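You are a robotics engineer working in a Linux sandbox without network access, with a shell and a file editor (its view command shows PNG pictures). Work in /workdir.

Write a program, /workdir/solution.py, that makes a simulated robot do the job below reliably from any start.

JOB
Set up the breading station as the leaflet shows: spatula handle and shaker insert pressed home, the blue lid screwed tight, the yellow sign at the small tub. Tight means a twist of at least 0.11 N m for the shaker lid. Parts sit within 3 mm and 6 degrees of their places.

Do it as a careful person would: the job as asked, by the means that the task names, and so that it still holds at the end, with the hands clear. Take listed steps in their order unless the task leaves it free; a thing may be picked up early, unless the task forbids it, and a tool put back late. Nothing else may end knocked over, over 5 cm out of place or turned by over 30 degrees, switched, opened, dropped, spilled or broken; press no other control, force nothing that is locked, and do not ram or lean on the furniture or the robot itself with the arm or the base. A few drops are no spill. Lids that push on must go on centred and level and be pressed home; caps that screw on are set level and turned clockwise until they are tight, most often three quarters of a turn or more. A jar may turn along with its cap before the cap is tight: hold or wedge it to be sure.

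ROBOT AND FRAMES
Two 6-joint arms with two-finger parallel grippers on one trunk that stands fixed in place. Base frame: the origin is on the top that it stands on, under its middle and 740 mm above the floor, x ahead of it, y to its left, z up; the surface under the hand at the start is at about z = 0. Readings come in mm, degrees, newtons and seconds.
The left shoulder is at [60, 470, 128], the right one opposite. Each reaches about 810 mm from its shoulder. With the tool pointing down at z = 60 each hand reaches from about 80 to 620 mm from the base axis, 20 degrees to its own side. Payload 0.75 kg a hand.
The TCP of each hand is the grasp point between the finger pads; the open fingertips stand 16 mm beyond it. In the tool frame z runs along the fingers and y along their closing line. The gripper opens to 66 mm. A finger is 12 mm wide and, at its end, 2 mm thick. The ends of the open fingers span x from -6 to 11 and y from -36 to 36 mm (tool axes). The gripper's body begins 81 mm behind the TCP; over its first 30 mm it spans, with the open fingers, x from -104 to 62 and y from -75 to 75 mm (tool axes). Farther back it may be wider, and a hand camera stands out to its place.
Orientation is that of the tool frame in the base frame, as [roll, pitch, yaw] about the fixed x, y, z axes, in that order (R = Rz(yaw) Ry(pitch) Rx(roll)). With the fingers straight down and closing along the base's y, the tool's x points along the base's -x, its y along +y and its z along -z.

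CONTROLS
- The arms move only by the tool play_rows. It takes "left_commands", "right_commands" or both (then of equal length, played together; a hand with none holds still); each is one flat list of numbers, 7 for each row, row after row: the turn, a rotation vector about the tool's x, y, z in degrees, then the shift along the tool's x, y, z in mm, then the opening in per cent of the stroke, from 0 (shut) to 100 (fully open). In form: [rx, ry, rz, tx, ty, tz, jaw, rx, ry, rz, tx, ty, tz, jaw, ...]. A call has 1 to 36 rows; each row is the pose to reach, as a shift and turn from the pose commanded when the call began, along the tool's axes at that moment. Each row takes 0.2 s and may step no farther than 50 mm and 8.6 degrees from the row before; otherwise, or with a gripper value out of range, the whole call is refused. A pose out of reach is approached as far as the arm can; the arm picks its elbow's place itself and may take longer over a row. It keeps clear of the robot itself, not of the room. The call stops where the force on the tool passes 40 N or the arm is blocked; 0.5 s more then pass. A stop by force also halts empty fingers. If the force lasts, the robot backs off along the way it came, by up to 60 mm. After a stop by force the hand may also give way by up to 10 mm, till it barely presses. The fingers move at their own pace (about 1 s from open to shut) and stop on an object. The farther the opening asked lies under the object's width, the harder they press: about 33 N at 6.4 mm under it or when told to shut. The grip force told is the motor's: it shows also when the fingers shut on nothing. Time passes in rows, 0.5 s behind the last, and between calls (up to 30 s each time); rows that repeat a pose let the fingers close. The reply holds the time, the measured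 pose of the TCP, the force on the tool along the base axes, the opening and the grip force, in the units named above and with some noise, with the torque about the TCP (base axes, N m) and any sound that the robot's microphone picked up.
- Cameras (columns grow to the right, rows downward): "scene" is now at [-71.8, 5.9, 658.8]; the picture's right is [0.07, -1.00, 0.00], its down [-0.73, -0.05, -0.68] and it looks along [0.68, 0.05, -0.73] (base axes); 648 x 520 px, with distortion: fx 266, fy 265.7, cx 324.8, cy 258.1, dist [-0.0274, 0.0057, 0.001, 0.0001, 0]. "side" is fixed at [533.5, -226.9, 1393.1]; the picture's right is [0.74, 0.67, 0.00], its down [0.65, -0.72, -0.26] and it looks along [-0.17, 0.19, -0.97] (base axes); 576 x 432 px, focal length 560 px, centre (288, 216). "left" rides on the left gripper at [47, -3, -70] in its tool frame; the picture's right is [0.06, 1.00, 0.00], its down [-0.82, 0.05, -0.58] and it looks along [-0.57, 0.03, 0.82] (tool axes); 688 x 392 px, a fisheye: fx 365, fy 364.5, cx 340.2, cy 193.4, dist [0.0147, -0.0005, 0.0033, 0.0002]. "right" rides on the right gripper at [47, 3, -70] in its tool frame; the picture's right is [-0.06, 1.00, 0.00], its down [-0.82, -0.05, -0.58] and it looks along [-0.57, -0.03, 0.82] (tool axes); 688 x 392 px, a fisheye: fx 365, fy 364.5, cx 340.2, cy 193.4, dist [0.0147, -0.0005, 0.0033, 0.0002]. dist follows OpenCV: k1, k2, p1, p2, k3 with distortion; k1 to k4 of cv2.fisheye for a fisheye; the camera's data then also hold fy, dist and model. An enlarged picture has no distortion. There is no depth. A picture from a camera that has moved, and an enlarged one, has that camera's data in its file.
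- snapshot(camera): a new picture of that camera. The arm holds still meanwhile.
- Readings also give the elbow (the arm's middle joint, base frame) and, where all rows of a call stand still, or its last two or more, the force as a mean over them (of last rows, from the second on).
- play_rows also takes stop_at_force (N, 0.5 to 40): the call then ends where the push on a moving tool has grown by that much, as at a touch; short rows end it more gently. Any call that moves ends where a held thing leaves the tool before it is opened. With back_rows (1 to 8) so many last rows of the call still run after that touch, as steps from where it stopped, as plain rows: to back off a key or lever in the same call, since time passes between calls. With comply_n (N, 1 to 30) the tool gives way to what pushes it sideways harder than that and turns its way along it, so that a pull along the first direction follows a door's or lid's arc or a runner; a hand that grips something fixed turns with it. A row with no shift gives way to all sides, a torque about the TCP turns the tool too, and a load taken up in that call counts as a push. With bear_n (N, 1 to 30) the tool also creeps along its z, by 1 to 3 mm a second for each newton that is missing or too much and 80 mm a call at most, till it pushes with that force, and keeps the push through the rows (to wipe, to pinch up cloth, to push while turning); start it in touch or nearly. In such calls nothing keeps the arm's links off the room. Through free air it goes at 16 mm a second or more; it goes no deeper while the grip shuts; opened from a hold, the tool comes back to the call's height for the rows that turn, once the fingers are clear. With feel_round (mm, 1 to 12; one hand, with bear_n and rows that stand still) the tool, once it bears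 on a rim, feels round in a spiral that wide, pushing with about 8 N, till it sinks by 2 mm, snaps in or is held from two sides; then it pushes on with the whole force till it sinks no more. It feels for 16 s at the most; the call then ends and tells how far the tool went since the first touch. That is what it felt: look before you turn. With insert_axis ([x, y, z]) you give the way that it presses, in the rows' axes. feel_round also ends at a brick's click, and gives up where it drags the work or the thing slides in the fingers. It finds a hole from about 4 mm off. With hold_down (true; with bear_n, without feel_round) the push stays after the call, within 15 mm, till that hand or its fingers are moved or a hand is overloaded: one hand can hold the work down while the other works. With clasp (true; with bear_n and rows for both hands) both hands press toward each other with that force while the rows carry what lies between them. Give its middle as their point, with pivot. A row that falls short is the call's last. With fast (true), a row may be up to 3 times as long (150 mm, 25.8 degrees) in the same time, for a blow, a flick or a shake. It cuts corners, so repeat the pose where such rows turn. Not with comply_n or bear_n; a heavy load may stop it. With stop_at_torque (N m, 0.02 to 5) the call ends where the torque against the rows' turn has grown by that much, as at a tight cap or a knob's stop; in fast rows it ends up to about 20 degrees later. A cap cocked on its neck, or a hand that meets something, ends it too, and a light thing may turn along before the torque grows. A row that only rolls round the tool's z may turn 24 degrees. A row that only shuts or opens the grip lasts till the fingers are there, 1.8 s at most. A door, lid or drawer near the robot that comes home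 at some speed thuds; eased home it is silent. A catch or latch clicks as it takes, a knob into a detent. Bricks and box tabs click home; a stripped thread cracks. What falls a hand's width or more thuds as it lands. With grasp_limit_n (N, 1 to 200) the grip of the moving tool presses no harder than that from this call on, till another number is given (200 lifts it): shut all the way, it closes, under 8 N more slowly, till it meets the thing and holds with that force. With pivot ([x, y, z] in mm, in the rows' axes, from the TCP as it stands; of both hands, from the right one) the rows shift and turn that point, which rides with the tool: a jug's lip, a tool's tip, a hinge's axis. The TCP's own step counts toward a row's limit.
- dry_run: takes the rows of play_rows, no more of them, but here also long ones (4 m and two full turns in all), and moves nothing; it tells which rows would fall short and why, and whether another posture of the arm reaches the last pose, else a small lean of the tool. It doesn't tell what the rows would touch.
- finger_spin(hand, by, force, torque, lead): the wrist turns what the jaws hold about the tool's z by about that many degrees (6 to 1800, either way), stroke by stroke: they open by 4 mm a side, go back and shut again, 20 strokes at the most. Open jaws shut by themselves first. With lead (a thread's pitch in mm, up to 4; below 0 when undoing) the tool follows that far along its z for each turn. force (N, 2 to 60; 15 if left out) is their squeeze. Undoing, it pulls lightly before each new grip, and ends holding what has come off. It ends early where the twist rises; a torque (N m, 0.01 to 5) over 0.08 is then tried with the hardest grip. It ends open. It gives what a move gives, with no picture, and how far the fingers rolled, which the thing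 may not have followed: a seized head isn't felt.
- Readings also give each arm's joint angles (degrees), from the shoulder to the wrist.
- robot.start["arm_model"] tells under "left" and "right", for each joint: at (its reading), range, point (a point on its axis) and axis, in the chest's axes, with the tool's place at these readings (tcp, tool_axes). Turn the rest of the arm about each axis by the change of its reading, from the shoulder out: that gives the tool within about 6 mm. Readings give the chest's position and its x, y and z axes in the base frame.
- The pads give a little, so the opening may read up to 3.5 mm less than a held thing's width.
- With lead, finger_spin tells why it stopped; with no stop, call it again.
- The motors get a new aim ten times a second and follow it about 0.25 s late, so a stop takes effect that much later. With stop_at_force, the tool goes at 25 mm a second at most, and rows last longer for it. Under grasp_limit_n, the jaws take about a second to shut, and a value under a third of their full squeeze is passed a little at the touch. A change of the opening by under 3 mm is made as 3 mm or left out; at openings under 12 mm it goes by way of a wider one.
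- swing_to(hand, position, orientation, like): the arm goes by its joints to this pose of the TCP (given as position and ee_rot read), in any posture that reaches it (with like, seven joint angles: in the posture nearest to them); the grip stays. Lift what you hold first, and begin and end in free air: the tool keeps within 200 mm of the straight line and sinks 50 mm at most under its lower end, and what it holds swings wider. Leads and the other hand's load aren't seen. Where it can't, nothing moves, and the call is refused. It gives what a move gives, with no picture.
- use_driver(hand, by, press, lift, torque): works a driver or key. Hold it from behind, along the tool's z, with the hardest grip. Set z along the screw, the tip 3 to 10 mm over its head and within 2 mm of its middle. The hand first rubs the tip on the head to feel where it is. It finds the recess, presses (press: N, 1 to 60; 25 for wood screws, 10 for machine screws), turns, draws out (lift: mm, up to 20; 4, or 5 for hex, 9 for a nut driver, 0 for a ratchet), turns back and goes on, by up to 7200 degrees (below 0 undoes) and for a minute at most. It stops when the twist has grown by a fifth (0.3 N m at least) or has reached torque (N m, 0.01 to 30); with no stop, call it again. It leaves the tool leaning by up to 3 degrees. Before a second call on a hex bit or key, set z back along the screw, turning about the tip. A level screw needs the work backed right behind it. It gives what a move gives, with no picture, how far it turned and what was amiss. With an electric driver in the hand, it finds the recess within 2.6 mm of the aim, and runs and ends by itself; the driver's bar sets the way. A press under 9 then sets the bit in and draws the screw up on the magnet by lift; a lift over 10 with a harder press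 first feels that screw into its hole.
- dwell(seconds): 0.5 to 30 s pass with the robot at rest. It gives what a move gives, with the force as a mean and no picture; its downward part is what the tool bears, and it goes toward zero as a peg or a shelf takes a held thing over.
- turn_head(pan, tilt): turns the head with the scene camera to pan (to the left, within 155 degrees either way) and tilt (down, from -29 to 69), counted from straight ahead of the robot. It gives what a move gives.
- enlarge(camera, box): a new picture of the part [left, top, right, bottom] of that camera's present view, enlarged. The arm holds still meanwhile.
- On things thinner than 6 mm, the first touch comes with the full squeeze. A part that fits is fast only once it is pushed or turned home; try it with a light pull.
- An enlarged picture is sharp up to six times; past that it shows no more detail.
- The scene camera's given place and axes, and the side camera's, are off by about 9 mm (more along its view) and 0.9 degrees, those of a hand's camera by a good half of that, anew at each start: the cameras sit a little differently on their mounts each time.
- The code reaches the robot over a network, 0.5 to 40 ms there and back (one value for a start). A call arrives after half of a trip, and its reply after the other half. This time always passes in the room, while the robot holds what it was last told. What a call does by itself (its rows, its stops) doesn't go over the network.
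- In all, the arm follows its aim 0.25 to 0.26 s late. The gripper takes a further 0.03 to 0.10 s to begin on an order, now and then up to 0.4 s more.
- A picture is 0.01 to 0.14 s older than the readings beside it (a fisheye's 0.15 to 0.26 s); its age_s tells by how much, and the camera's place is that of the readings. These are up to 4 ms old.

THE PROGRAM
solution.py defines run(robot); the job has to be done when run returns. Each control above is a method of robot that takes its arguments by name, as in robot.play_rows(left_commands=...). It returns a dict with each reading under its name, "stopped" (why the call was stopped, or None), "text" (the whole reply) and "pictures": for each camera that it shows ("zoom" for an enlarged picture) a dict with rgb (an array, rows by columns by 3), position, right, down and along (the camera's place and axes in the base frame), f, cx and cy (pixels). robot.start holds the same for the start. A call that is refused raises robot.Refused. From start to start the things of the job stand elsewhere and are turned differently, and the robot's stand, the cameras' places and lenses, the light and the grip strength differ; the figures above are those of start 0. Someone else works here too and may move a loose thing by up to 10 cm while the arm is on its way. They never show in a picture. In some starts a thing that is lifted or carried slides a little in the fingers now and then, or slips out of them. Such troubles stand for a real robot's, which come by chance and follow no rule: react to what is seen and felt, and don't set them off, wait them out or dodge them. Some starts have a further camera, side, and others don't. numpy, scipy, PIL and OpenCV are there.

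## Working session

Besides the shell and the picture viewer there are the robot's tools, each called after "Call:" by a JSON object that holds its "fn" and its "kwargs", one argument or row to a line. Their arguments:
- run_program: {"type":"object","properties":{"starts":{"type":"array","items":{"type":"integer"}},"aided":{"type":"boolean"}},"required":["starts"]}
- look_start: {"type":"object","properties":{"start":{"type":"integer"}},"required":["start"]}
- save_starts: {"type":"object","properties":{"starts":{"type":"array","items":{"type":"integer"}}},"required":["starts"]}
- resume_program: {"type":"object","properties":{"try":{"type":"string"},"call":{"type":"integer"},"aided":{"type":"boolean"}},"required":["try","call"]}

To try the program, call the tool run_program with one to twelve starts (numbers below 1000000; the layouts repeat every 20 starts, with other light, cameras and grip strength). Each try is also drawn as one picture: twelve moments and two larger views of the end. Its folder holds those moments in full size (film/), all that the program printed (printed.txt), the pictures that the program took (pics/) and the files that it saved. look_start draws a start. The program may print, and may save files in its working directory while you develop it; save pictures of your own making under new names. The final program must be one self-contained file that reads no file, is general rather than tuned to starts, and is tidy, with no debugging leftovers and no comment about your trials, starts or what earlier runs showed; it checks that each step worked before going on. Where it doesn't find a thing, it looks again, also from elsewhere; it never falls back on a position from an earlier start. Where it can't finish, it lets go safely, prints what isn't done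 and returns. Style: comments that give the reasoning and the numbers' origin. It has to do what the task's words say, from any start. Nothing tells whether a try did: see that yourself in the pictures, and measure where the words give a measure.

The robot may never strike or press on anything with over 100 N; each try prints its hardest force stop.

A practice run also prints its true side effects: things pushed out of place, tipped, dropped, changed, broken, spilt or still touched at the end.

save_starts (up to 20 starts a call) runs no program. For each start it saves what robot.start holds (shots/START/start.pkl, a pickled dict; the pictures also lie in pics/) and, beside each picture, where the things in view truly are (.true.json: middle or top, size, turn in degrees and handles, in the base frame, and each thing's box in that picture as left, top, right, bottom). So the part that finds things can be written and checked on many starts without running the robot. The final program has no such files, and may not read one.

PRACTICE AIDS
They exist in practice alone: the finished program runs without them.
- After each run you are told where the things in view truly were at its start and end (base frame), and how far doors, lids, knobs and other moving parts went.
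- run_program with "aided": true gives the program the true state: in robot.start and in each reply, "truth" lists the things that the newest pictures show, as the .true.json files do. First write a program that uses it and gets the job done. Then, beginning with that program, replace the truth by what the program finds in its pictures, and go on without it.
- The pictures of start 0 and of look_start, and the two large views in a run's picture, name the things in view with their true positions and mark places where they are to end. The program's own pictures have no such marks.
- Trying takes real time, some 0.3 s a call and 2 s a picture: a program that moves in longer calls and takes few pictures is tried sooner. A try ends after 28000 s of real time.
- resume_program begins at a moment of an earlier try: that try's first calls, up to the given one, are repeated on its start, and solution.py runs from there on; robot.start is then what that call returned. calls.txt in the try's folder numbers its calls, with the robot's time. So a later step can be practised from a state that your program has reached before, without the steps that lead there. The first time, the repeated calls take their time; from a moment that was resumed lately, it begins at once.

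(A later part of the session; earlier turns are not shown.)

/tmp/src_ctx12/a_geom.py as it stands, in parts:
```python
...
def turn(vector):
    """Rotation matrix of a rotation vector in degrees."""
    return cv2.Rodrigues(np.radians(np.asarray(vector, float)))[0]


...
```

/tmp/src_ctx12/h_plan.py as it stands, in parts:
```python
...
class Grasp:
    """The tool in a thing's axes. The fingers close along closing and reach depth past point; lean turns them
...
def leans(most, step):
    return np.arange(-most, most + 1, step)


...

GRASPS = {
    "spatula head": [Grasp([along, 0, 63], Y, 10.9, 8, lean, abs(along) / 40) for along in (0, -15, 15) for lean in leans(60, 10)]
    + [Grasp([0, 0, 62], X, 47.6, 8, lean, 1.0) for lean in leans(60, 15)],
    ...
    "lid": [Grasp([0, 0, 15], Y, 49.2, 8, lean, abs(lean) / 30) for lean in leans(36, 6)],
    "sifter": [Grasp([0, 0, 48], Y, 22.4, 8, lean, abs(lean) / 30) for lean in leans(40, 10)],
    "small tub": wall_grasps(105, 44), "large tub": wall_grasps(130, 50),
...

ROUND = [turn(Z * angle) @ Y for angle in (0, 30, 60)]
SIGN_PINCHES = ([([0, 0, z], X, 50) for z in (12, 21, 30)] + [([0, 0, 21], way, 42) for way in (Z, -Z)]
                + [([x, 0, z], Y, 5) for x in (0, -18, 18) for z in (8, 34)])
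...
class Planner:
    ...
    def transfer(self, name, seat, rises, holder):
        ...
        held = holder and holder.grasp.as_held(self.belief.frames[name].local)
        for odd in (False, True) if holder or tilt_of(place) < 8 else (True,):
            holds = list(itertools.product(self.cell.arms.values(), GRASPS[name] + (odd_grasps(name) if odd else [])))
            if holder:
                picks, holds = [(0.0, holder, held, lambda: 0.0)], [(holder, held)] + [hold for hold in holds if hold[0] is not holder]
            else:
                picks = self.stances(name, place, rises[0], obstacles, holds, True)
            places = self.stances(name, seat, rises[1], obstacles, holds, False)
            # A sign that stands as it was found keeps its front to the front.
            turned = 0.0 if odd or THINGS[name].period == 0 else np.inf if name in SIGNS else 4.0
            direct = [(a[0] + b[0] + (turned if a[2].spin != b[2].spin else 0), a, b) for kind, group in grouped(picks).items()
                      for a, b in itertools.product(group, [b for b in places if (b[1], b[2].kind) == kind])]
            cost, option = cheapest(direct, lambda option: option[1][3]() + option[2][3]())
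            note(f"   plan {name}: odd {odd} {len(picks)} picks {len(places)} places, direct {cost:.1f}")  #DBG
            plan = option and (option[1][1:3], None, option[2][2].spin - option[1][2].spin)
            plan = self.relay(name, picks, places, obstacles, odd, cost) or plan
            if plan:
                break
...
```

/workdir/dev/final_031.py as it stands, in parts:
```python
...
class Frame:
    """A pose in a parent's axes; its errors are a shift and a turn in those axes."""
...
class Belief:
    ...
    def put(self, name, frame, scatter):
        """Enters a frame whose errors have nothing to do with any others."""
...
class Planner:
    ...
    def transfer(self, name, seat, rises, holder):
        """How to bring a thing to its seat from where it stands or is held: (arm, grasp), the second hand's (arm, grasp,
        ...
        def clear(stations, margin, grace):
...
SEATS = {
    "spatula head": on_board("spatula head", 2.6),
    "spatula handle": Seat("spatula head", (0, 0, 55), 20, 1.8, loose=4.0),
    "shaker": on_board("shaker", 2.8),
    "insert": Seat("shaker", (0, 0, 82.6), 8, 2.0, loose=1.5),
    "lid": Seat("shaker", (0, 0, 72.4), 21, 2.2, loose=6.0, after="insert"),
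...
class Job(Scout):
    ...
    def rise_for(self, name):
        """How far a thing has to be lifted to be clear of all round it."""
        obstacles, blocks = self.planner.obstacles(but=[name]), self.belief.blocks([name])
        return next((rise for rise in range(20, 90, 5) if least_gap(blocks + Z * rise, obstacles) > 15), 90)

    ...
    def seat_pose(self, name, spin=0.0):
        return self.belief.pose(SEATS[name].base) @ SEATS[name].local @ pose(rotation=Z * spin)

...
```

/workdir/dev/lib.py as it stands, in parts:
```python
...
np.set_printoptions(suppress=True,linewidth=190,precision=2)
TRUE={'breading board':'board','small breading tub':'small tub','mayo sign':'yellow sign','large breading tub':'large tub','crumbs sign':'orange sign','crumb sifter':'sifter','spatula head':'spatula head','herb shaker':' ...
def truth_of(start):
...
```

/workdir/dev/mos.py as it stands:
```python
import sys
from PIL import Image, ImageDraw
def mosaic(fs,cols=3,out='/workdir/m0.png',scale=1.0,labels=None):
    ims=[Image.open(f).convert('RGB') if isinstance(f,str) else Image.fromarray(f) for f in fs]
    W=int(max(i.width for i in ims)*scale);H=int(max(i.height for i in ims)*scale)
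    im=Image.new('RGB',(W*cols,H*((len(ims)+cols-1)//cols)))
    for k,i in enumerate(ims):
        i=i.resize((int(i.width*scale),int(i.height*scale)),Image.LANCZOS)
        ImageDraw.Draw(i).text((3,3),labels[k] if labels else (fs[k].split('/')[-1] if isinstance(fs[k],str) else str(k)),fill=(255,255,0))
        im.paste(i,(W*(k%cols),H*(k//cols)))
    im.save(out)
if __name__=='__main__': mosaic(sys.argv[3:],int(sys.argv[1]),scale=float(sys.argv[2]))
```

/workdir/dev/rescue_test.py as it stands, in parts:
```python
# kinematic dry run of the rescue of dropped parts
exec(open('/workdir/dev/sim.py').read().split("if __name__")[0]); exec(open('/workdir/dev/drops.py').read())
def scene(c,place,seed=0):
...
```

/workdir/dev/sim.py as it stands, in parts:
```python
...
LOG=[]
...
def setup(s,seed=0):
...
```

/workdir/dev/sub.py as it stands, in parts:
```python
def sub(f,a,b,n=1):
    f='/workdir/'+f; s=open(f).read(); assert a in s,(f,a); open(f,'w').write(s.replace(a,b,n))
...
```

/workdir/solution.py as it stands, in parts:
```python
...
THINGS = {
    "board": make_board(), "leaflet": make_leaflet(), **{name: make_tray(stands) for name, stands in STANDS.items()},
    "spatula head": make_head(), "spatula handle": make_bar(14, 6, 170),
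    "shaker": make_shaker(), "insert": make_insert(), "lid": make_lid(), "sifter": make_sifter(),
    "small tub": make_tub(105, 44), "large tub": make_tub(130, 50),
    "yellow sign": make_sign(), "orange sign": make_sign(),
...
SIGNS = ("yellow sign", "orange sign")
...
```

```bash
cd /workdir && cat dev/build.sh && head -30 dev/lib.py && cat > dev/t25.py <<'E'
# spins chosen for the square parts
import sys
args=sys.argv[1:]; sys.argv=sys.argv[:1]
exec(open('/workdir/dev/sim.py').read())
for s in map(int,args):
    job=setup(s); out=[]
    for n in SEATS:
        if n in ('shaker','small tub','large tub','sifter'):
            LOG.clear()
            (arm,g),second,spin=job.planner.transfer(n,job.seat_pose(n),(job.rise_for(n),SEATS[n].depth+22),None)
            out.append(f"{n} {arm.name[0]} spin {spin} {'H' if second else ''} "+'/'.join(l.split()[-1] if 'direct' in l else l.split()[-3] for l in LOG))
        job.belief.put(n,Frame(SEATS[n].base,SEATS[n].local),np.eye(6)*.01); job.seated.add(n)
    print(s,' | '.join(out),flush=True)
E
(python3 dev/t25.py 17 0 3 9 10 & python3 dev/t25.py 37 57 12 13 19; wait)
```

```text
#!/bin/bash
# build.sh [experiment.py] -> development solution.py ; build.sh final -> clean one
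cd /workdir
if [ "$1" = final ]; then cat src/*.py | grep -v '#DBG$' > solution.py
else (echo 'import os as _o; _o.environ["OMP_NUM_THREADS"]=_o.environ["OPENBLAS_NUM_THREADS"]="1"'; cat src/*.py dev/hooks.py $1; echo 'cv2.setNumThreads(1)') > solution.py; fi
python3 -c "import ast;ast.parse(open('solution.py').read())" && wc -l solution.py
import os
os.environ['OMP_NUM_THREADS']=os.environ['OPENBLAS_NUM_THREADS']='1'
import pickle,sys,time,json,glob
for f in sorted(glob.glob('/workdir/src/*.py')): exec(compile(open(f).read(),f,'exec'))
sys.path.insert(0,'/workdir/dev')
from mos import mosaic
np.set_printoptions(suppress=True,linewidth=190,precision=2)
TRUE={'breading board':'board','small breading tub':'small tub','mayo sign':'yellow sign','large breading tub':'large tub','crumbs sign':'orange sign','crumb sifter':'sifter','spatula head':'spatula head','herb shaker':'shaker','spatula handle':'spatula handle','shaker insert':'insert','shaker lid':'lid','utensil tray':'utensil tray','tub tray':'tub tray','breading station leaflet':'leaflet'}
def truth_of(start):
    tr={}
    for f in glob.glob(f'/workdir/shots/{start%20}/pics/*.true.json'):
        for t in json.load(open(f))['things']:
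            if t['name'] in TRUE: tr[TRUE[t['name']]]=flat_pose(*t['centre'][:2],t['foot_top_z'][0],t['yaw'])
    return tr
def draw(rgb,ms,k=2):
    im=np.ascontiguousarray((255*(rgb/255.)**0.7).astype(np.uint8)); im=cv2.resize(im,None,fx=k,fy=k,interpolation=cv2.INTER_CUBIC)
    for m,place in ms:
        px,n,_=m.outline.lay(place)
        for p,o,w in zip(px,m.offsets,m.weight):
            cv2.circle(im,tuple(np.rint((p*k+(k-1)/2)*4).astype(int)),5,(0,255,0) if abs(o)<1 and w>0 else (255,0,255),-1,cv2.LINE_AA,2)
    return im
def calls(p):
    f=open(p,'rb'); o=[]
    while True:
        try: o.append(pickle.load(f))
        except EOFError: return o
17 shaker r spin 0  0.0 | small tub l spin 0  0.1 | large tub l spin 0  0.0 | sifter r spin 0  3.4
37 shaker r spin 0  0.0 | small tub l spin 0  0.2 | large tub l spin 0  0.0 | sifter r spin 0  3.5
0 shaker r spin 0  0.3 | small tub l spin 0  0.0 | large tub l spin 0  0.0 | sifter r spin 0  0.7
57 shaker r spin 0  0.0 | small tub l spin 0  0.0 | large tub l spin 0  0.0 | sifter r spin 0  4.0
3 shaker r spin 0  0.3 | small tub l spin 0  0.1 | large tub l spin 0  0.0 | sifter r spin 0  0.8
12 shaker r spin 0  1.1 | small tub l spin 0  0.0 | large tub l spin 0  0.0 | sifter r spin 0  1.2
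9 shaker r spin 0  0.1 | small tub l spin 0  0.5 | large tub l spin 0  0.7 | sifter r spin 0  0.0
13 shaker r spin 0  0.2 | small tub l spin 0  0.1 | large tub l spin 0  0.2 | sifter r spin 0  0.1
10 shaker r spin 0  1.2 | small tub l spin 0  0.0 | large tub l spin 0  0.0 | sifter r spin 0  1.2
19 shaker r spin 0  1.2 | small tub l spin 0  0.0 | large tub l spin 0  0.0 | sifter r spin 0  1.2
```

```bash
cd /workdir && python3 - <<'E'
exec(open('dev/sub.py').read())
f='src/h_plan.py'
sub(f,'''GRASPS = {
    "spatula head": [Grasp([along''','''ROUND = [turn(Z * angle) @ Y for angle in (0, 30, 60)]  # closing lines on the round portion of a square part
GRASPS = {
    "spatula head": [Grasp([along''')
sub(f,'''ROUND = [turn(Z * angle) @ Y for angle in (0, 30, 60)]
SIGN_PINCHES''','''SIGN_PINCHES''')
sub(f,'''    "sifter": [Grasp([0, 0, 48], Y, 22.4, 8, lean, abs(lean) / 30) for lean in leans(40, 10)],''','''    "sifter": [Grasp([0, 0, 48], way, 22.4, 8, lean, abs(lean) / 30) for way in ROUND for lean in leans(40, 10)],''')
E
(python3 dev/t25.py 17 0 3 77 & python3 dev/t25.py 37 57 12 9; wait)
```

```text
17 shaker r spin 0  0.0 | small tub l spin 0  0.1 | large tub l spin 0  0.0 | sifter r spin 0  3.4
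37 shaker r spin 0  0.0 | small tub l spin 0  0.2 | large tub l spin 0  0.0 | sifter r spin 0  3.5
0 shaker r spin 0  0.3 | small tub l spin 0  0.0 | large tub l spin 0  0.0 | sifter r spin 0  0.7
57 shaker r spin 0  0.0 | small tub l spin 0  0.0 | large tub l spin 0  0.0 | sifter r spin 0  4.0
3 shaker r spin 0  0.3 | small tub l spin 0  0.1 | large tub l spin 0  0.0 | sifter r spin 0  0.8
12 shaker r spin 0  1.1 | small tub l spin 0  0.0 | large tub l spin 0  0.0 | sifter r spin 0  1.2
77 shaker r spin 0  0.0 | small tub l spin 0  0.0 | large tub l spin 0  0.0 | sifter r spin 0  2.9
9 shaker r spin 0  0.1 | small tub l spin 0  0.5 | large tub l spin 0  0.7 | sifter r spin 0  0.0
```

```bash
cd /workdir && cat src/g_sight.py src/gh_hunt.py | grep -v '#DBG$'
```

```text
# ---------------------------------------------------------------------------------------------
# Sight: taking pictures, following known things in them, and seeking things that are not known.
# ---------------------------------------------------------------------------------------------

GOOD_MATCH = 0.45  # true matches mostly reach 0.5 to 0.9, chance ones stay under 0.37
SUPPORTS = {"board": BOARD_TOP, "utensil tray": TRAY_FLOOR, "tub tray": TRAY_FLOOR}
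FURNITURE = (*SUPPORTS, "leaflet")
SIGNS = ("yellow sign", "orange sign")
IN_STANDS = ("spatula head", "spatula handle", *SIGNS)  # these may lean a little
# Points along a tray's margin, where its grey mostly lies bare.
TRAY_MARGIN = np.linspace(rect(205, 295, 8), np.roll(rect(205, 295, 8), 1, 0), 5, endpoint=False).reshape(-1, 3)
WORK_MIDDLE = np.array([400.0, 0, 0])  # of the table's part that the arms reach


class Cell:
    """The robot with its belief."""

    def __init__(self, robot):
        self.robot, self.belief, self.at_rest, self.sounds = robot, Belief(), True, ""
        self.doubtful = []  # things that are no longer where the belief has them, in the order in which they went
        self.arms = {name: Arm(self, name) for name in ("left", "right")}
        self.lenses = {name: Lens(robot.start["pictures"][name]) for name in ("scene", "left", "right")}
        self.belief.put("head", Frame(None, self.lenses["scene"].stated), np.zeros((6, 6)))
        self.belief.put("scene camera", Frame("head", np.eye(4)), scatter_of(6, 6, 10, 0.7, 0.7, 0.7))

    def call(self, control, **arguments):
        try:
            reply = getattr(self.robot, control)(**arguments)
        except self.robot.Refused as refusal:
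            raise Trouble(f"{control} was refused: {refusal}") from refusal
        for arm in self.arms.values():
            before = arm.linkage.reading
            arm.take(reply)
            # What the error model leaves out grows with the way that the joints have gone.
            way = np.abs(arm.linkage.reading - before).sum()
            self.belief.loosen(arm.name, way / 100 * scatter_of(0.04, 0.04, 0.04, 0.08, 0.08, 0.08, 0, 0))
        self.at_rest = control == "dwell"
        self.sounds += str(reply.get("heard", ""))
        return reply

    def check_loads(self):
        """Fingers that have shut farther than on their load have lost it. Till it is found again the belief has it
        on the ground straight below."""
        for arm in self.arms.values():
            name = arm.load
            if name and arm.opening < max(arm.held_at - 4, arm.held_at / 2):
                self.belief.hang(name, None)
                corners = self.corners(name)
                self.belief.frames[name].local[2, 3] -= corners[:, 2].min() - self.ground(corners).max()
                self.lose(name)
                raise Trouble(f"the {name} slipped out of the fingers")

    def lose(self, name):
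        if name not in self.doubtful:
            self.doubtful.append(name)

    def other(self, arm):
        return self.arms["left" if arm.name == "right" else "right"]

    def picture(self, camera, around=None):
        """A picture, enlarged about some points if they are given; its pose is the belief's frame "view"."""
        if not self.at_rest:
            self.call("dwell", seconds=0.5)  # the arm still creeps by half a millimetre when a move returns
            self.check_loads()
        box = None if around is None else self.box(camera, around)
        if box is None:
            picture = Picture(self.robot.snapshot(camera=camera)["pictures"][camera])
        else:
            picture = Picture(self.robot.enlarge(camera=camera, box=box)["pictures"]["zoom"])
        if camera == "scene" and box is None:
            self.belief.frames["head"].local = picture.stated
        nominal = self.belief.pose("head") if camera == "scene" else self.arms[camera].reading @ self.arms[camera].mount
        aim = pose(rotation=(inverse(nominal) @ picture.stated)[:3, :3])
        shake = (0.05, 0.01) if camera == "scene" else (0.25, 0.07)
        self.belief.put("view", Frame(camera + " camera", aim), scatter_of(*np.repeat(shake, 3)))
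        return picture

    def box(self, camera, points):
        lens, local = self.lenses[camera], apply(inverse(self.belief.pose(camera + " camera")), points)
        pixels = lens.project(local)
        half = np.maximum(np.ptp(pixels, axis=0) / 2 + 6, lens.size.min() / 12)
        if local[:, 2].min() < 20 or half.max() > 0.45 * lens.size.min():
            return None
        middle = np.clip((pixels.min(0) + pixels.max(0)) / 2, half, lens.size - half)
        return np.r_[middle - half, middle + half].tolist()

    def corners(self, name, margin=0.0):
        thing = THINGS[name]
        return apply(self.belief.pose(name), thing.corners + margin * np.sign(thing.corners - thing.middle))

    def screens(self, but, behind):
        """Faces of all that may hide something, but for one thing or pair of fingers and the arm behind the camera."""
        faces = [apply(self.belief.pose(name), THINGS[name].shape.faces) for name in self.belief.things()
                 if name != but and name not in self.doubtful]
        for arm in self.arms.values():
            if arm.name != but:
                faces.append(apply(arm.tool, finger_shape(arm.opening).faces))
            if arm is not behind:
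                faces.append(faces_of(arm.blocks(arm.joints, arm.opening)[1]))
        return np.concatenate(faces)

    def screens_in_view(self, but):
        behind = next((arm for arm in self.arms.values() if self.belief.rides_on("view", arm.name)), None)
        return apply(inverse(self.belief.pose("view")), self.screens(but, behind))

    def keep(self, picture, name):
        """The newest picture as a view in which to hunt for a thing."""
        likely = picture.tinted(TINTS[name]) if name in TINTS else np.full(picture.size[::-1], 0.2)
        return View(picture, self.belief.pose("view"), self.screens_in_view(name), likely)

    def fit(self, picture, name, narrow=False):
        """Matches a thing, or a hand's fingers, near where the belief has it. Returns the match and what learn needs."""
        shape = finger_shape(self.arms[name].opening) if name in self.arms else THINGS[name].shape
        place, slope = self.belief.relative(name, "view")
        # No shape is exact, so each view of it has a small error of its own.
        own = (0.35, 0.4) if name in self.arms else (1.2, 0.3) if name in (*STANDS, "leaflet") else (0.15, 0.12)
        scatter = slope @ self.belief.covariance @ slope.T + scatter_of(*np.repeat(own, 3))
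        if narrow:
            found = Match(picture, shape, place, scatter, self.screens_in_view(name), np.zeros(6))
        else:
            found = match(picture, shape, place, scatter, self.screens_in_view(name))
        return found, slope, scatter

    def observe(self, picture, name, least=GOOD_MATCH):
        """Learns from a thing in a picture. True if it is there, False if it is not, None if the picture cannot tell."""
        found, slope, scatter = self.fit(picture, name)
        if found is None or found.count < 25:
            return None
        if found.merit < least - 0.01 or found.surprise > 40:
            return False
        self.belief.learn(slope, scatter, found.information, found.evidence)
        return True

    def look(self, camera, names, around=None):
        picture = self.picture(camera, around)
        return {name: self.observe(picture, name) for name in names if name in self.belief.frames}

    def is_over(self, support, points, margin=0.0):
        if support not in self.belief.frames:
            return np.zeros(len(points), bool)
        return (np.abs(apply(inverse(self.belief.pose(support)), points)[:, :2]) < THINGS[support].high[:2] + margin).all(1)

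    def support_at(self, point):
        return next((name for name in SUPPORTS if self.is_over(name, point[None])[0]), None)

    def ground(self, points):
        """Height of the table, tray or board at some points."""
        return np.max([level * self.is_over(name, points) for name, level in SUPPORTS.items()], axis=0)

    def neighbours(self, name):
        """The known things that a thing cannot share its ground with."""
        return [other for other in self.belief.things() if other not in (name, *self.doubtful) and (name in PARTS or other in FURNITURE)]

    def free_spots(self, name, middle, radius, pitch):
        """A grid of places for an upright thing's foot within a circle of the table. It stands beside all others,
        but a part may stand wholly on the board or a tray."""
        ticks, half = np.arange(-radius, radius + 1, pitch), THINGS[name].high[:2].min() - 2 * pitch
        grid = np.array(np.meshgrid(ticks, ticks, 0)).reshape(3, -1).T
        grid = grid[np.linalg.norm(grid, axis=1) <= radius] + np.r_[middle[:2], 0]
        for other in self.neighbours(name):
            grid = grid[~self.is_over(other, grid, half) | (self.is_over(other, grid, -half) & (name in PARTS and other in SUPPORTS))]
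        return grid + np.outer(self.ground(grid), Z) if name in PARTS else grid[np.abs(grid[:, 0] - WORK_MIDDLE[0]) < 300]

    def candidates(self, picture, name, middle, radius):
        """Upright poses within a circle of the table where a thing's colour and outline fit the picture.
        Each comes with its score and with the coarseness of the grid that was tried."""
        thing, view = THINGS[name], inverse(self.belief.pose("view"))
        pixel = apply(view, np.r_[middle[:2], 0])[2] / picture.focal[0]
        cell = int(2 ** np.clip(np.round(np.log2(np.sort(thing.high - thing.low)[1] / pixel / 16)), 1, 4))
        pitch = cell * pixel
        grid = self.free_spots(name, middle, radius, pitch)
        grid = grid[picture.inside(picture.project(apply(view, grid + thing.middle)))]
        tint = cv2.blur(picture.tinted(TINTS[name]), (3, 3)) if name in TINTS else np.ones(picture.size[::-1], np.float32)
        if name not in STANDS and len(grid):
            pixels = picture.project(apply(view, grid[:, None] + np.outer([0.2, 0.5, 0.8], Z) * thing.high[2]))
            grid = grid[View.at(cv2.blur(tint, (3 * cell,) * 2) if name in FURNITURE else tint, pixels).max(1) > 0.3]
        turns = int(np.radians(thing.period) * np.linalg.norm(thing.high[:2]) / 1.25 / pitch) + 1
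        yaws, found = np.arange(turns if len(grid) else 0) * thing.period / turns, []
        # The leaflet faces its reader; seen edge on it would fit any long line.
        for yaw in yaws[np.abs(yaws - 270) < 70] if name == "leaflet" else yaws:
            turned, anchor = pose(rotation=Z * yaw), np.median(grid, axis=0)
            place = view @ shifted(turned, anchor)
            outline = Outline(picture, thing.shape, place, np.zeros((0, 4, 3)), count=120, margin=-500)
            if len(outline.points) < 12:
                continue
            shifts, bare = (grid - anchor) @ view[:3, :3].T, np.zeros(len(grid))
            if name in STANDS:
                bare = 0.3 * View.at(tint, picture.project(apply(place, TRAY_MARGIN) + shifts[:, None])).mean(1)
            better = np.argsort(-outline.slid_scores(place, shifts, cell, every=4) - bare)[:100 + len(grid) // 20]
            scores = outline.slid_scores(place, shifts[better], cell) + bare[better]
            for _ in range(6):
                best = grid[better[scores.argmax()]]
                found.append((scores.max(), shifted(turned, best), (pitch, thing.period / turns)))
                scores = scores * (np.linalg.norm(grid[better] - best, axis=1) > 1.5 * pitch)
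        return found

    def seek(self, picture, name, middle, radius, tries=4, least=GOOD_MATCH):
        """The poses at which a thing matches a picture, best first. The belief is left as it was."""
        found = sorted(self.candidates(picture, name, middle, radius), key=lambda candidate: -candidate[0])
        tried, fits = [], []
        for score, guess, (pitch, step) in found:
            corners = apply(guess, THINGS[name].corners)
            if any(np.linalg.norm(corners - other, axis=1).max() < 3 * pitch for other in tried) or self.taken(name, guess, 1.5 * pitch):
                continue
            if len(tried) == tries or (fits and score < 0.75 * found[0][0]):
                break
            tried.append(corners)
            fit = self.try_at(picture, name, guess, pitch, step)
            if fit[0] > least:
                fits.append(fit)
        return [place for _, place in sorted(fits, key=lambda fit: -fit[0])]

    def try_at(self, picture, name, guess, shift, yaw):
        """Quality and pose of a thing's best match near a guess that may be off by some shift and yaw."""
        known, view = self.belief.traced("view")
        # The guess takes up the camera's error across the table, but not that of its height and tilt.
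        slope = np.diag([0, 0, 1, 1, 1, 0]) @ carried(guess[:3, 3] - known[:3, 3]) @ view
        scatter = slope @ self.belief.covariance @ slope.T + scatter_of(0.7 * shift, 0.7 * shift, 1, 1, 1, 0.7 * yaw + 0.1)
        place = inverse(known) @ guess
        fit = match(picture, THINGS[name].shape, place, in_axes(known).T @ scatter @ in_axes(known), self.screens_in_view(name), keep=1)
        return (0.0, guess) if fit is None or fit.count < 25 else (fit.quality, known @ moved(place, fit.step))

    def colour_at(self, picture, name, place):
        """0 to 1: how far the picture has a thing's colour where its upper half would be."""
        spots = apply(inverse(self.belief.pose("view")) @ place, np.outer([0.6, 0.7, 0.8, 0.9], Z) * THINGS[name].high[2])
        return float(picture.sample(picture.tinted(TINTS[name]), picture.project(spots)[None]).mean())

    def taken(self, name, place, slack):
        """Whether a thing at this pose would stand in another one, as seen from above."""
        others = [apply(self.belief.pose(other), THINGS[other].corners * [1, 1, 50]) for other in self.neighbours(name)
                  if name in FURNITURE or other not in SUPPORTS]
        return bool(others) and least_gap(apply(place, THINGS[name].corners * [1, 1, 50])[None], np.array(others)) < -10 - slack

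    def enter(self, picture, name, place):
        """Puts a thing that was found into the belief, as well known as the picture shows it and resting on its ground."""
        view = self.belief.pose("view")
        self.belief.put(name, Frame("view", inverse(view) @ place), scatter_of(8, 8, 15, 2, 2, 2))
        found, slope, scatter = self.fit(picture, name, narrow=True)
        if found.count:
            self.belief.learn(slope, scatter, found.information, found.evidence)
        self.belief.hang(name, None)
        place = self.belief.pose(name)
        height = 0 if name in FURNITURE else self.ground(place[None, :3, 3])[0]
        play = (0.2, 0.05, 0.05) if name in FURNITURE else (0.6, 1.5, 1.5) if name in IN_STANDS else (0.6, 0.3, 0.3)
        self.belief.assume(name, None, flat_pose(*place[:2, 3], height, yaw_of(place)), scatter_of(1e3, 1e3, *play, 1e3))
        if name not in FURNITURE:
            self.belief.hang(name, self.support_at(place[:3, 3]))


# ---------------------------------------------------------------------------------------------
# A part that fell can lie anyhow, so its pose is sought in several pictures at once.
# ---------------------------------------------------------------------------------------------

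class View:
    """A picture that is kept, with the camera's pose, what hides things in it, and how likely each pixel is a given thing's."""

    def __init__(self, picture, eye, screens, likely):
        self.picture, self.inverse, self.screens, self.likely = picture, inverse(eye), screens, np.float32(likely)
        self.blurred = functools.cache(lambda cell: cv2.GaussianBlur(self.likely, (0, 0), cell / 2))
        # Where edges lie thick, as on the sifter's grid, any outline finds some.
        self.clutter = functools.cache(lambda cell: cv2.GaussianBlur(picture.edge_map(cell).mean(0, dtype=np.float32), (0, 0), 3) / 255)

    @staticmethod
    def at(image, pixels):
        column, row = (np.clip(pixels[..., k] + 0.5, 0, image.shape[1 - k] - 1).astype(np.int32) for k in (0, 1))
        return image[row, column]


class Hunt:
    """Many guesses climb toward a better fit of a thing's colour and edges to all views, from coarse to fine."""

    def __init__(self, name, whole, close, seed):
        self.name, self.thing, self.whole, self.close, self.random = name, THINGS[name], whole, close, np.random.default_rng(seed)
        shape, blocks, self.half = self.thing.shape, self.thing.blocks - self.thing.middle, (self.thing.high - self.thing.low) / 2
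        ways = shape.edges[:, 1] - shape.edges[:, 0]
        # An edge between two facets of a rounded side is seldom an outline, so it gets fewer points.
        bend = np.degrees(np.arccos(np.clip((shape.normals[:, 0] * shape.normals[:, 1]).sum(1), -1, 1)))
        run = np.cumsum(np.linalg.norm(ways, axis=1) * np.maximum(shape.trust[:, 0] * np.minimum(bend + 10, 100) / 100, shape.trust[:, 1]))
        marks = (np.arange(130) + 0.5) * run[-1] / 130
        edge = np.searchsorted(run, marks)
        points = shape.edges[edge, 1] - ways[edge] * ((run[edge] - marks) / np.diff(run, prepend=0)[edge])[:, None] - self.thing.middle
        self.points, self.normals, self.trust = np.float32([points, points + unit(ways[edge])]), shape.normals[edge], shape.trust[edge]
        sides = blocks[:, [1, 3, 4]] - blocks[:, :1]
        volume = np.abs(np.linalg.det(sides))
        which = self.random.choice(len(blocks), 48, p=volume / volume.sum())
        self.bulk = np.float32(blocks[which, 0] + np.einsum("ij,ijk->ik", self.random.uniform(size=(48, 3)), sides[which]))

    def scores(self, turns, middles, scale, edges=True):
        """How well each pose fits, within about scale mm. It cannot lie below the table."""
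        total = np.minimum(middles[:, 2] + (turns[:, 2] @ (self.thing.blocks.reshape(-1, 3) - self.thing.middle).T).min(1) + scale, 0) / 20
        for view in [self.whole, *self.close]:
            axes, origins = np.float32(view.inverse[:3, :3] @ turns), np.float32(apply(view.inverse, middles))
            picture, across = view.picture, axes.transpose(0, 2, 1)
            cell = int(2 ** np.clip(np.round(np.log2(scale * picture.focal[0] / np.linalg.norm(origins[0]))), 0, 4))
            eye = -np.einsum("nij,ni->nj", axes, origins)
            # The more of the picture a pose explains, the better it is; a bar seen end on explains little.
            area = np.abs(unit(eye)) @ unit(1 / self.half)
            total += (0.3 + 0.7 * area) * (view.at(view.blurred(cell), picture.project(self.bulk @ across + origins[:, None])).mean(1) - 0.2)
            if edges:
                pixels, ahead = (picture.project(points @ across + origins[:, None]) for points in self.points)
                first, second = ((eye @ n.T - (n * self.points[0]).sum(1)) / np.linalg.norm(eye, axis=1)[:, None] for n in self.normals.transpose(1, 0, 2))
                weight = np.where(np.minimum(first, second) > 0.2, self.trust[:, 1], self.trust[:, 0]) * (np.maximum(first, second) > -0.1)
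                lengths = np.sqrt(np.maximum(1 - (unit(eye) @ (self.points[1] - self.points[0]).T) ** 2, 0))
                fits = picture.edginess(pixels, ahead - pixels, cell) - view.at(view.clutter(cell), pixels / cell + 0.5)
                total += 1.5 * (fits * weight * lengths).sum(1) / (weight.sum(1) + 15)
        return total

    def best(self, turns, middles, scale, count):
        """The best poses that differ by more than scale; those that a turn about z makes alike count as one."""
        score = np.concatenate([self.scores(turns[k:k + 1000], middles[k:k + 1000], scale) for k in range(0, len(turns), 1000)])
        spin = turns[:, :, :1] * turns[:, None, :, 0] * self.half[0] * (self.thing.period == 180)
        marks = np.c_[middles, turns[:, :, 2] * self.half.max(), spin.reshape(-1, 9) / 2]
        if self.thing.period == 90:
            marks = np.c_[marks, (turns[:, :, 0] ** 4 + turns[:, :, 1] ** 4) * self.half[0]]
        order, chosen = np.argsort(-score), []
        while len(order) and len(chosen) < count:
            chosen.append(order[0])
            order = order[np.linalg.norm(marks[order] - marks[order[0]], axis=1) > scale]
        return turns[chosen], middles[chosen]

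    def guesses(self, spot, spread):
        """Poses for the thing, best first. It lies within about spread mm of the head's line of sight to a spot of the table."""
        count, random, eye = 60000, self.random, inverse(self.whole.inverse)[:3, 3]
        # Most things that fall stay near upright, and most come to lie low.
        tilted = Rotation.from_rotvec(random.normal(size=(count // 2, 3)) * [0.4, 0.4, 0]) * Rotation.from_rotvec(np.outer(random.uniform(0, 2 * np.pi, count // 2), Z))
        turns = np.r_[tilted.as_matrix(), Rotation.from_quat(random.normal(size=(count // 2, 4))).as_matrix()]
        heights = 70 * random.uniform(size=count) ** 2 - (turns[:, 2] @ (self.thing.corners - self.thing.middle).T).min(1)
        middles = spot + np.outer(heights / eye[2], eye - spot) + random.normal(size=(count, 3)) * [spread, spread, 0]
        coarse = np.clip(self.half.max() / 5, 5, 10)
        better = np.argsort(-np.concatenate([self.scores(turns[k:k + 5000], middles[k:k + 5000], coarse, False) for k in range(0, count, 5000)]))[:12000]
        turns, middles = turns[better], middles[better]
        levers = np.sqrt((self.half ** 2).sum() - self.half ** 2)
        for scale, number in zip(coarse * np.array([1, 0.6, 0.35, 0.2]), (160, 80, 40, 16)):
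            turns, middles = self.best(turns, middles, scale, number)
            for _ in range(5):
                steps = random.normal(size=(len(turns), 24, 6)) * random.uniform(0.2, 1, (len(turns), 24, 1)) * scale
                steps[:, 0] = 0
                turned = turns[:, None] @ Rotation.from_rotvec(steps[..., 3:].reshape(-1, 3) / levers).as_matrix().reshape(-1, 24, 3, 3)
                slid = middles[:, None] + steps[..., :3]
                climb = np.arange(len(turns)), self.scores(turned.reshape(-1, 3, 3), slid.reshape(-1, 3), scale).reshape(-1, 24).argmax(1)
                turns, middles = turned[climb], slid[climb]
        out = [pose(middle - rotation @ self.thing.middle, rotation) for rotation, middle in zip(*self.best(turns, middles, 4.0, 6))]
        # The sifter's plate makes most of its outline and fits as well with the knob on its other face.
        flipped = [place @ pose(Z * SIFTER_PLATE, X * 180) for place in out[:3] if self.name == "sifter"]
        return out + [place for place in flipped if apply(place, self.thing.blocks)[..., 2].min() > -6]

    def refine(self, place):
        """Draws a guess onto the edges of all views. Returns how well it then fits them, and the pose."""
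        lever = carried(-place[:3, :3] @ self.thing.middle)
        for slack in (2.0, 1.0):
            scatter = scatter_of(*[slack] * 3, *np.degrees(slack / np.sqrt((self.half ** 2).sum() - self.half ** 2)))
            scatter, fits = lever @ in_axes(place) @ scatter @ in_axes(place).T @ lever.T, []
            for view in self.close:
                # Each view is itself off by about 0.7 mm.
                axes, own = in_axes(view.inverse), scatter_of(0.7, 0.7, 0.7, 0.2, 0.2, 0.2)
                fit = match(view.picture, self.thing.shape, view.inverse @ place, axes @ (scatter + own) @ axes.T, view.screens, keep=1)
                if fit and fit.count >= 25:
                    gain = scatter @ np.linalg.inv(scatter + own)
                    place = moved(place, gain @ axes.T @ fit.step)
                    scatter = scatter - gain @ (scatter + own - np.linalg.inv(np.linalg.inv(scatter + own) + axes.T @ fit.information @ axes)) @ gain.T
                fits.append((fit.quality, min(fit.count, 100)) if fit and fit.count >= 25 else (0.25, 40))
        quality, weight = np.array(fits).T
        return quality @ weight / weight.sum(), place

    def likeness(self, place, views):
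        """How likely the pixels that the thing would cover in some views are the thing's, up to 0.6."""
        values = []
        for view in views:
            local = apply(view.inverse @ place, self.bulk + self.thing.middle)
            pixels = view.picture.project(local)
            values += list(view.at(view.likely, pixels)[~hidden(local, view.screens) & view.picture.inside(pixels)])
        return min(np.mean(values), 0.6) if values else 0.3

    def judge(self, guess):
        """Merit and pose for a guess. Edges alone fit by chance, as on the holders' rims; colour and change then don't."""
        quality, place = self.refine(guess)
        colour = self.likeness(place, self.close) if self.name in TINTS else 0.5
        return quality + 0.3 * colour + 0.25 * self.likeness(place, [self.whole]), place

    def pattern(self, place):
        """Above 0 if the views show a pattern where the thing has one, below 0 if it is plain there."""
        total = 0.0
        for view, (dark, light, normal) in itertools.product(self.close, self.thing.patterns):
            local = apply(view.inverse @ place, [dark, light])
            slant, pixels = -unit(local[0].mean(0)) @ (view.inverse @ place)[:3, :3] @ normal, view.picture.project(local)
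            if slant > 0.3:
                seen = ~hidden(local[0], view.screens) & ~hidden(local[1], view.screens) & view.picture.inside(pixels).all(0)
                dark, light = View.at(view.picture.colour[..., 0], pixels)
                total += slant * ((light - dark - 0.13) * seen).mean()  # shading alone makes less than 0.13
        return total

    def right_way_up(self, place):
        """Of a pose and the one upside down from it, the one that the thing's patterns bear out, or else the more upright."""
        if not self.thing.patterns and self.name != REVERSIBLE:
            return place
        return max((place, self.thing.upside_down(place)), key=lambda way: self.pattern(way) + 0.001 * way[2, 2])
```

```bash
cd /workdir && cp /tmp/src_ctx12/h_plan.py src/h_plan.py && python3 - <<'E'
exec(open('dev/sub.py').read())
f='src/h_plan.py'
sub(f,'''            # A sign that stands as it was found keeps its front to the front.
            turned = 0.0 if odd or THINGS[name].period == 0 else np.inf if name in SIGNS else 4.0''','''            # A sign that stands as it was found keeps its front to the front, and so does any other part if the arm allows.
            turned = 0.0 if odd or THINGS[name].period == 0 else np.inf if name in SIGNS else 6.0''')
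E
dev/build.sh final; awk 'length>135 {print FILENAME":"FNR": "length": "$0}' src/*.py | grep -v '#DBG$'; awk 'length>120' solution.py | wc -l
python3 - <<'E'
import ast,re,collections
s=open('/workdir/solution.py').read(); t=ast.parse(s)
words=collections.Counter(re.findall(r'[A-Za-z_]\w*',s))
for n in ast.walk(t):
    if isinstance(n,(ast.FunctionDef,ast.ClassDef)) and words[n.name]<2 and not n.name.startswith('__'): print('unused def',n.name)
    if isinstance(n,ast.Name) and isinstance(n.ctx,ast.Store) and words[n.id]<2: print('unused name',n.id)
    if isinstance(n,ast.Attribute) and isinstance(n.ctx,ast.Store) and words[n.attr]<2: print('unused attr',n.attr)
for f in ast.walk(t):
    if isinstance(f,ast.FunctionDef):
        st={n.id for n in ast.walk(f) if isinstance(n,ast.Name) and isinstance(n.ctx,ast.Store)}|{a.arg for a in f.args.args}
        ld={n.id for n in ast.walk(f) if isinstance(n,ast.Name) and isinstance(n.ctx,ast.Load)}
        u=st-ld-{'_','self'}
        if u: print('unused local',f.name,u)
E
grep -nEi "start [0-9]|trial|run [0-9]|earlier run|practice|debug|TODO" solution.py
```

```text
2705 solution.py
src/c_models.py:155: 140: FINGER = [(-66, -23, 27, 2, 22), (-50, -21, 29, 2, 22), (-41, -19, 21, 1.7, 21), (-28, -15.1, 17.8, 3.1, 18.6), (TIP, -1.5, 8.9, -0.1, 0.3)]
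src/c_models.py:157: 137: BODY = np.array([block(60, 150, -115, -81), block(48, 56, -115, -58, x=48), block(104, 70, -140, -83, x=-52), block(80, 80, -235, -115)])
src/f_arm.py:43: 141:         return next((name for name in THINGS if name in self.cell.belief.frames and self.cell.belief.frames[name].parent == self.name), None)
src/g_sight.py:156: 137:         return [other for other in self.belief.things() if other not in (name, *self.doubtful) and (name in PARTS or other in FURNITURE)]
src/g_sight.py:207: 137:             if any(np.linalg.norm(corners - other, axis=1).max() < 3 * pitch for other in tried) or self.taken(name, guess, 1.5 * pitch):
src/g_sight.py:225: 136:         fit = match(picture, THINGS[name].shape, place, in_axes(known).T @ scatter @ in_axes(known), self.screens_in_view(name), keep=1)
src/gh_hunt.py:14: 136:         self.clutter = functools.cache(lambda cell: cv2.GaussianBlur(picture.edge_map(cell).mean(0, dtype=np.float32), (0, 0), 3) / 255)
src/gh_hunt.py:31: 139:         run = np.cumsum(np.linalg.norm(ways, axis=1) * np.maximum(shape.trust[:, 0] * np.minimum(bend + 10, 100) / 100, shape.trust[:, 1]))
src/gh_hunt.py:43: 139:         total = np.minimum(middles[:, 2] + (turns[:, 2] @ (self.thing.blocks.reshape(-1, 3) - self.thing.middle).T).min(1) + scale, 0) / 20
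src/gh_hunt.py:51: 141:             total += (0.3 + 0.7 * area) * (view.at(view.blurred(cell), picture.project(self.bulk @ across + origins[:, None])).mean(1) - 0.2)
src/gh_hunt.py:54: 155:                 first, second = ((eye @ n.T - (n * self.points[0]).sum(1)) / np.linalg.norm(eye, axis=1)[:, None] for n in self.normals.transpose(1, 0, 2))
src/gh_hunt.py:55: 139:                 weight = np.where(np.minimum(first, second) > 0.2, self.trust[:, 1], self.trust[:, 0]) * (np.maximum(first, second) > -0.1)
src/gh_hunt.py:78: 168:         tilted = Rotation.from_rotvec(random.normal(size=(count // 2, 3)) * [0.4, 0.4, 0]) * Rotation.from_rotvec(np.outer(random.uniform(0, 2 * np.pi, count // 2), Z))
src/gh_hunt.py:83: 153:         better = np.argsort(-np.concatenate([self.scores(turns[k:k + 5000], middles[k:k + 5000], coarse, False) for k in range(0, count, 5000)]))[:12000]
src/gh_hunt.py:91: 136:                 turned = turns[:, None] @ Rotation.from_rotvec(steps[..., 3:].reshape(-1, 3) / levers).as_matrix().reshape(-1, 24, 3, 3)
src/gh_hunt.py:93: 138:                 climb = np.arange(len(turns)), self.scores(turned.reshape(-1, 3, 3), slid.reshape(-1, 3), scale).reshape(-1, 24).argmax(1)
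src/gh_hunt.py:109: 136:                 fit = match(view.picture, self.thing.shape, view.inverse @ place, axes @ (scatter + own) @ axes.T, view.screens, keep=1)
src/gh_hunt.py:113: 151:                     scatter = scatter - gain @ (scatter + own - np.linalg.inv(np.linalg.inv(scatter + own) + axes.T @ fit.information @ axes)) @ gain.T
src/h_plan.py:59: 139:     "spatula handle": [Grasp([0, 0, height], Y, 6, 10, lean, height / 100) for height in (55, 70, 90, 120, 155) for lean in leans(90, 15)],
src/h_plan.py:74: 145:         ([along, side / 2 - 2.7, height - 11], [0, way, -4.5 * way / (height - 6)], 2.7), ([along, side / 2 - 10, height / 2], Z * way, height))]
src/h_plan.py:188: 144:             if tool[2, 2] > 0.2 or not arm.within(tool, 600) or apply(tool, np.r_[BODY, finger_blocks(round(grasp.release))])[..., 2].min() < 0:
src/h_plan.py:195: 141:                 again = sum((thing, hand) == (name, arm) and np.abs(difference(tool, other)).max() < 20 for thing, hand, other in self.tried)
src/h_plan.py:316: 138:             roomy = (self.room(giver, mine, held.opening, obstacles, load) > 18 and self.room(taker, yours, grasp.opening, obstacles) > 18
src/h_plan.py:356: 145:         exits = [[[joints]] + [[joints, arm.joints_for(tool)] for way in (30, 70, 140) for tool in (shifted(end, Z * way), end @ pose(Z * -way))]
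src/h_plan.py:364: 143:                 middles = [start + (goal - start) * self.random.uniform(0.2, 0.8) + [0, -12, 0, 0, 0, 0] + self.random.normal(size=6) * spread]
src/h_plan.py:368: 144:                                                arm.tool_at(first[-1] + (last[-1] - first[-1]) * share)[:3, :3])) for share in (0.25, 0.5, 0.75)]
src/i_scout.py:250: 141:         whole, best = View(picture, eye, apply(inverse(eye), cell.screens(name, None)), likely), (FAIR_FIND - 0.04 * self.misses[name], None)
128
```

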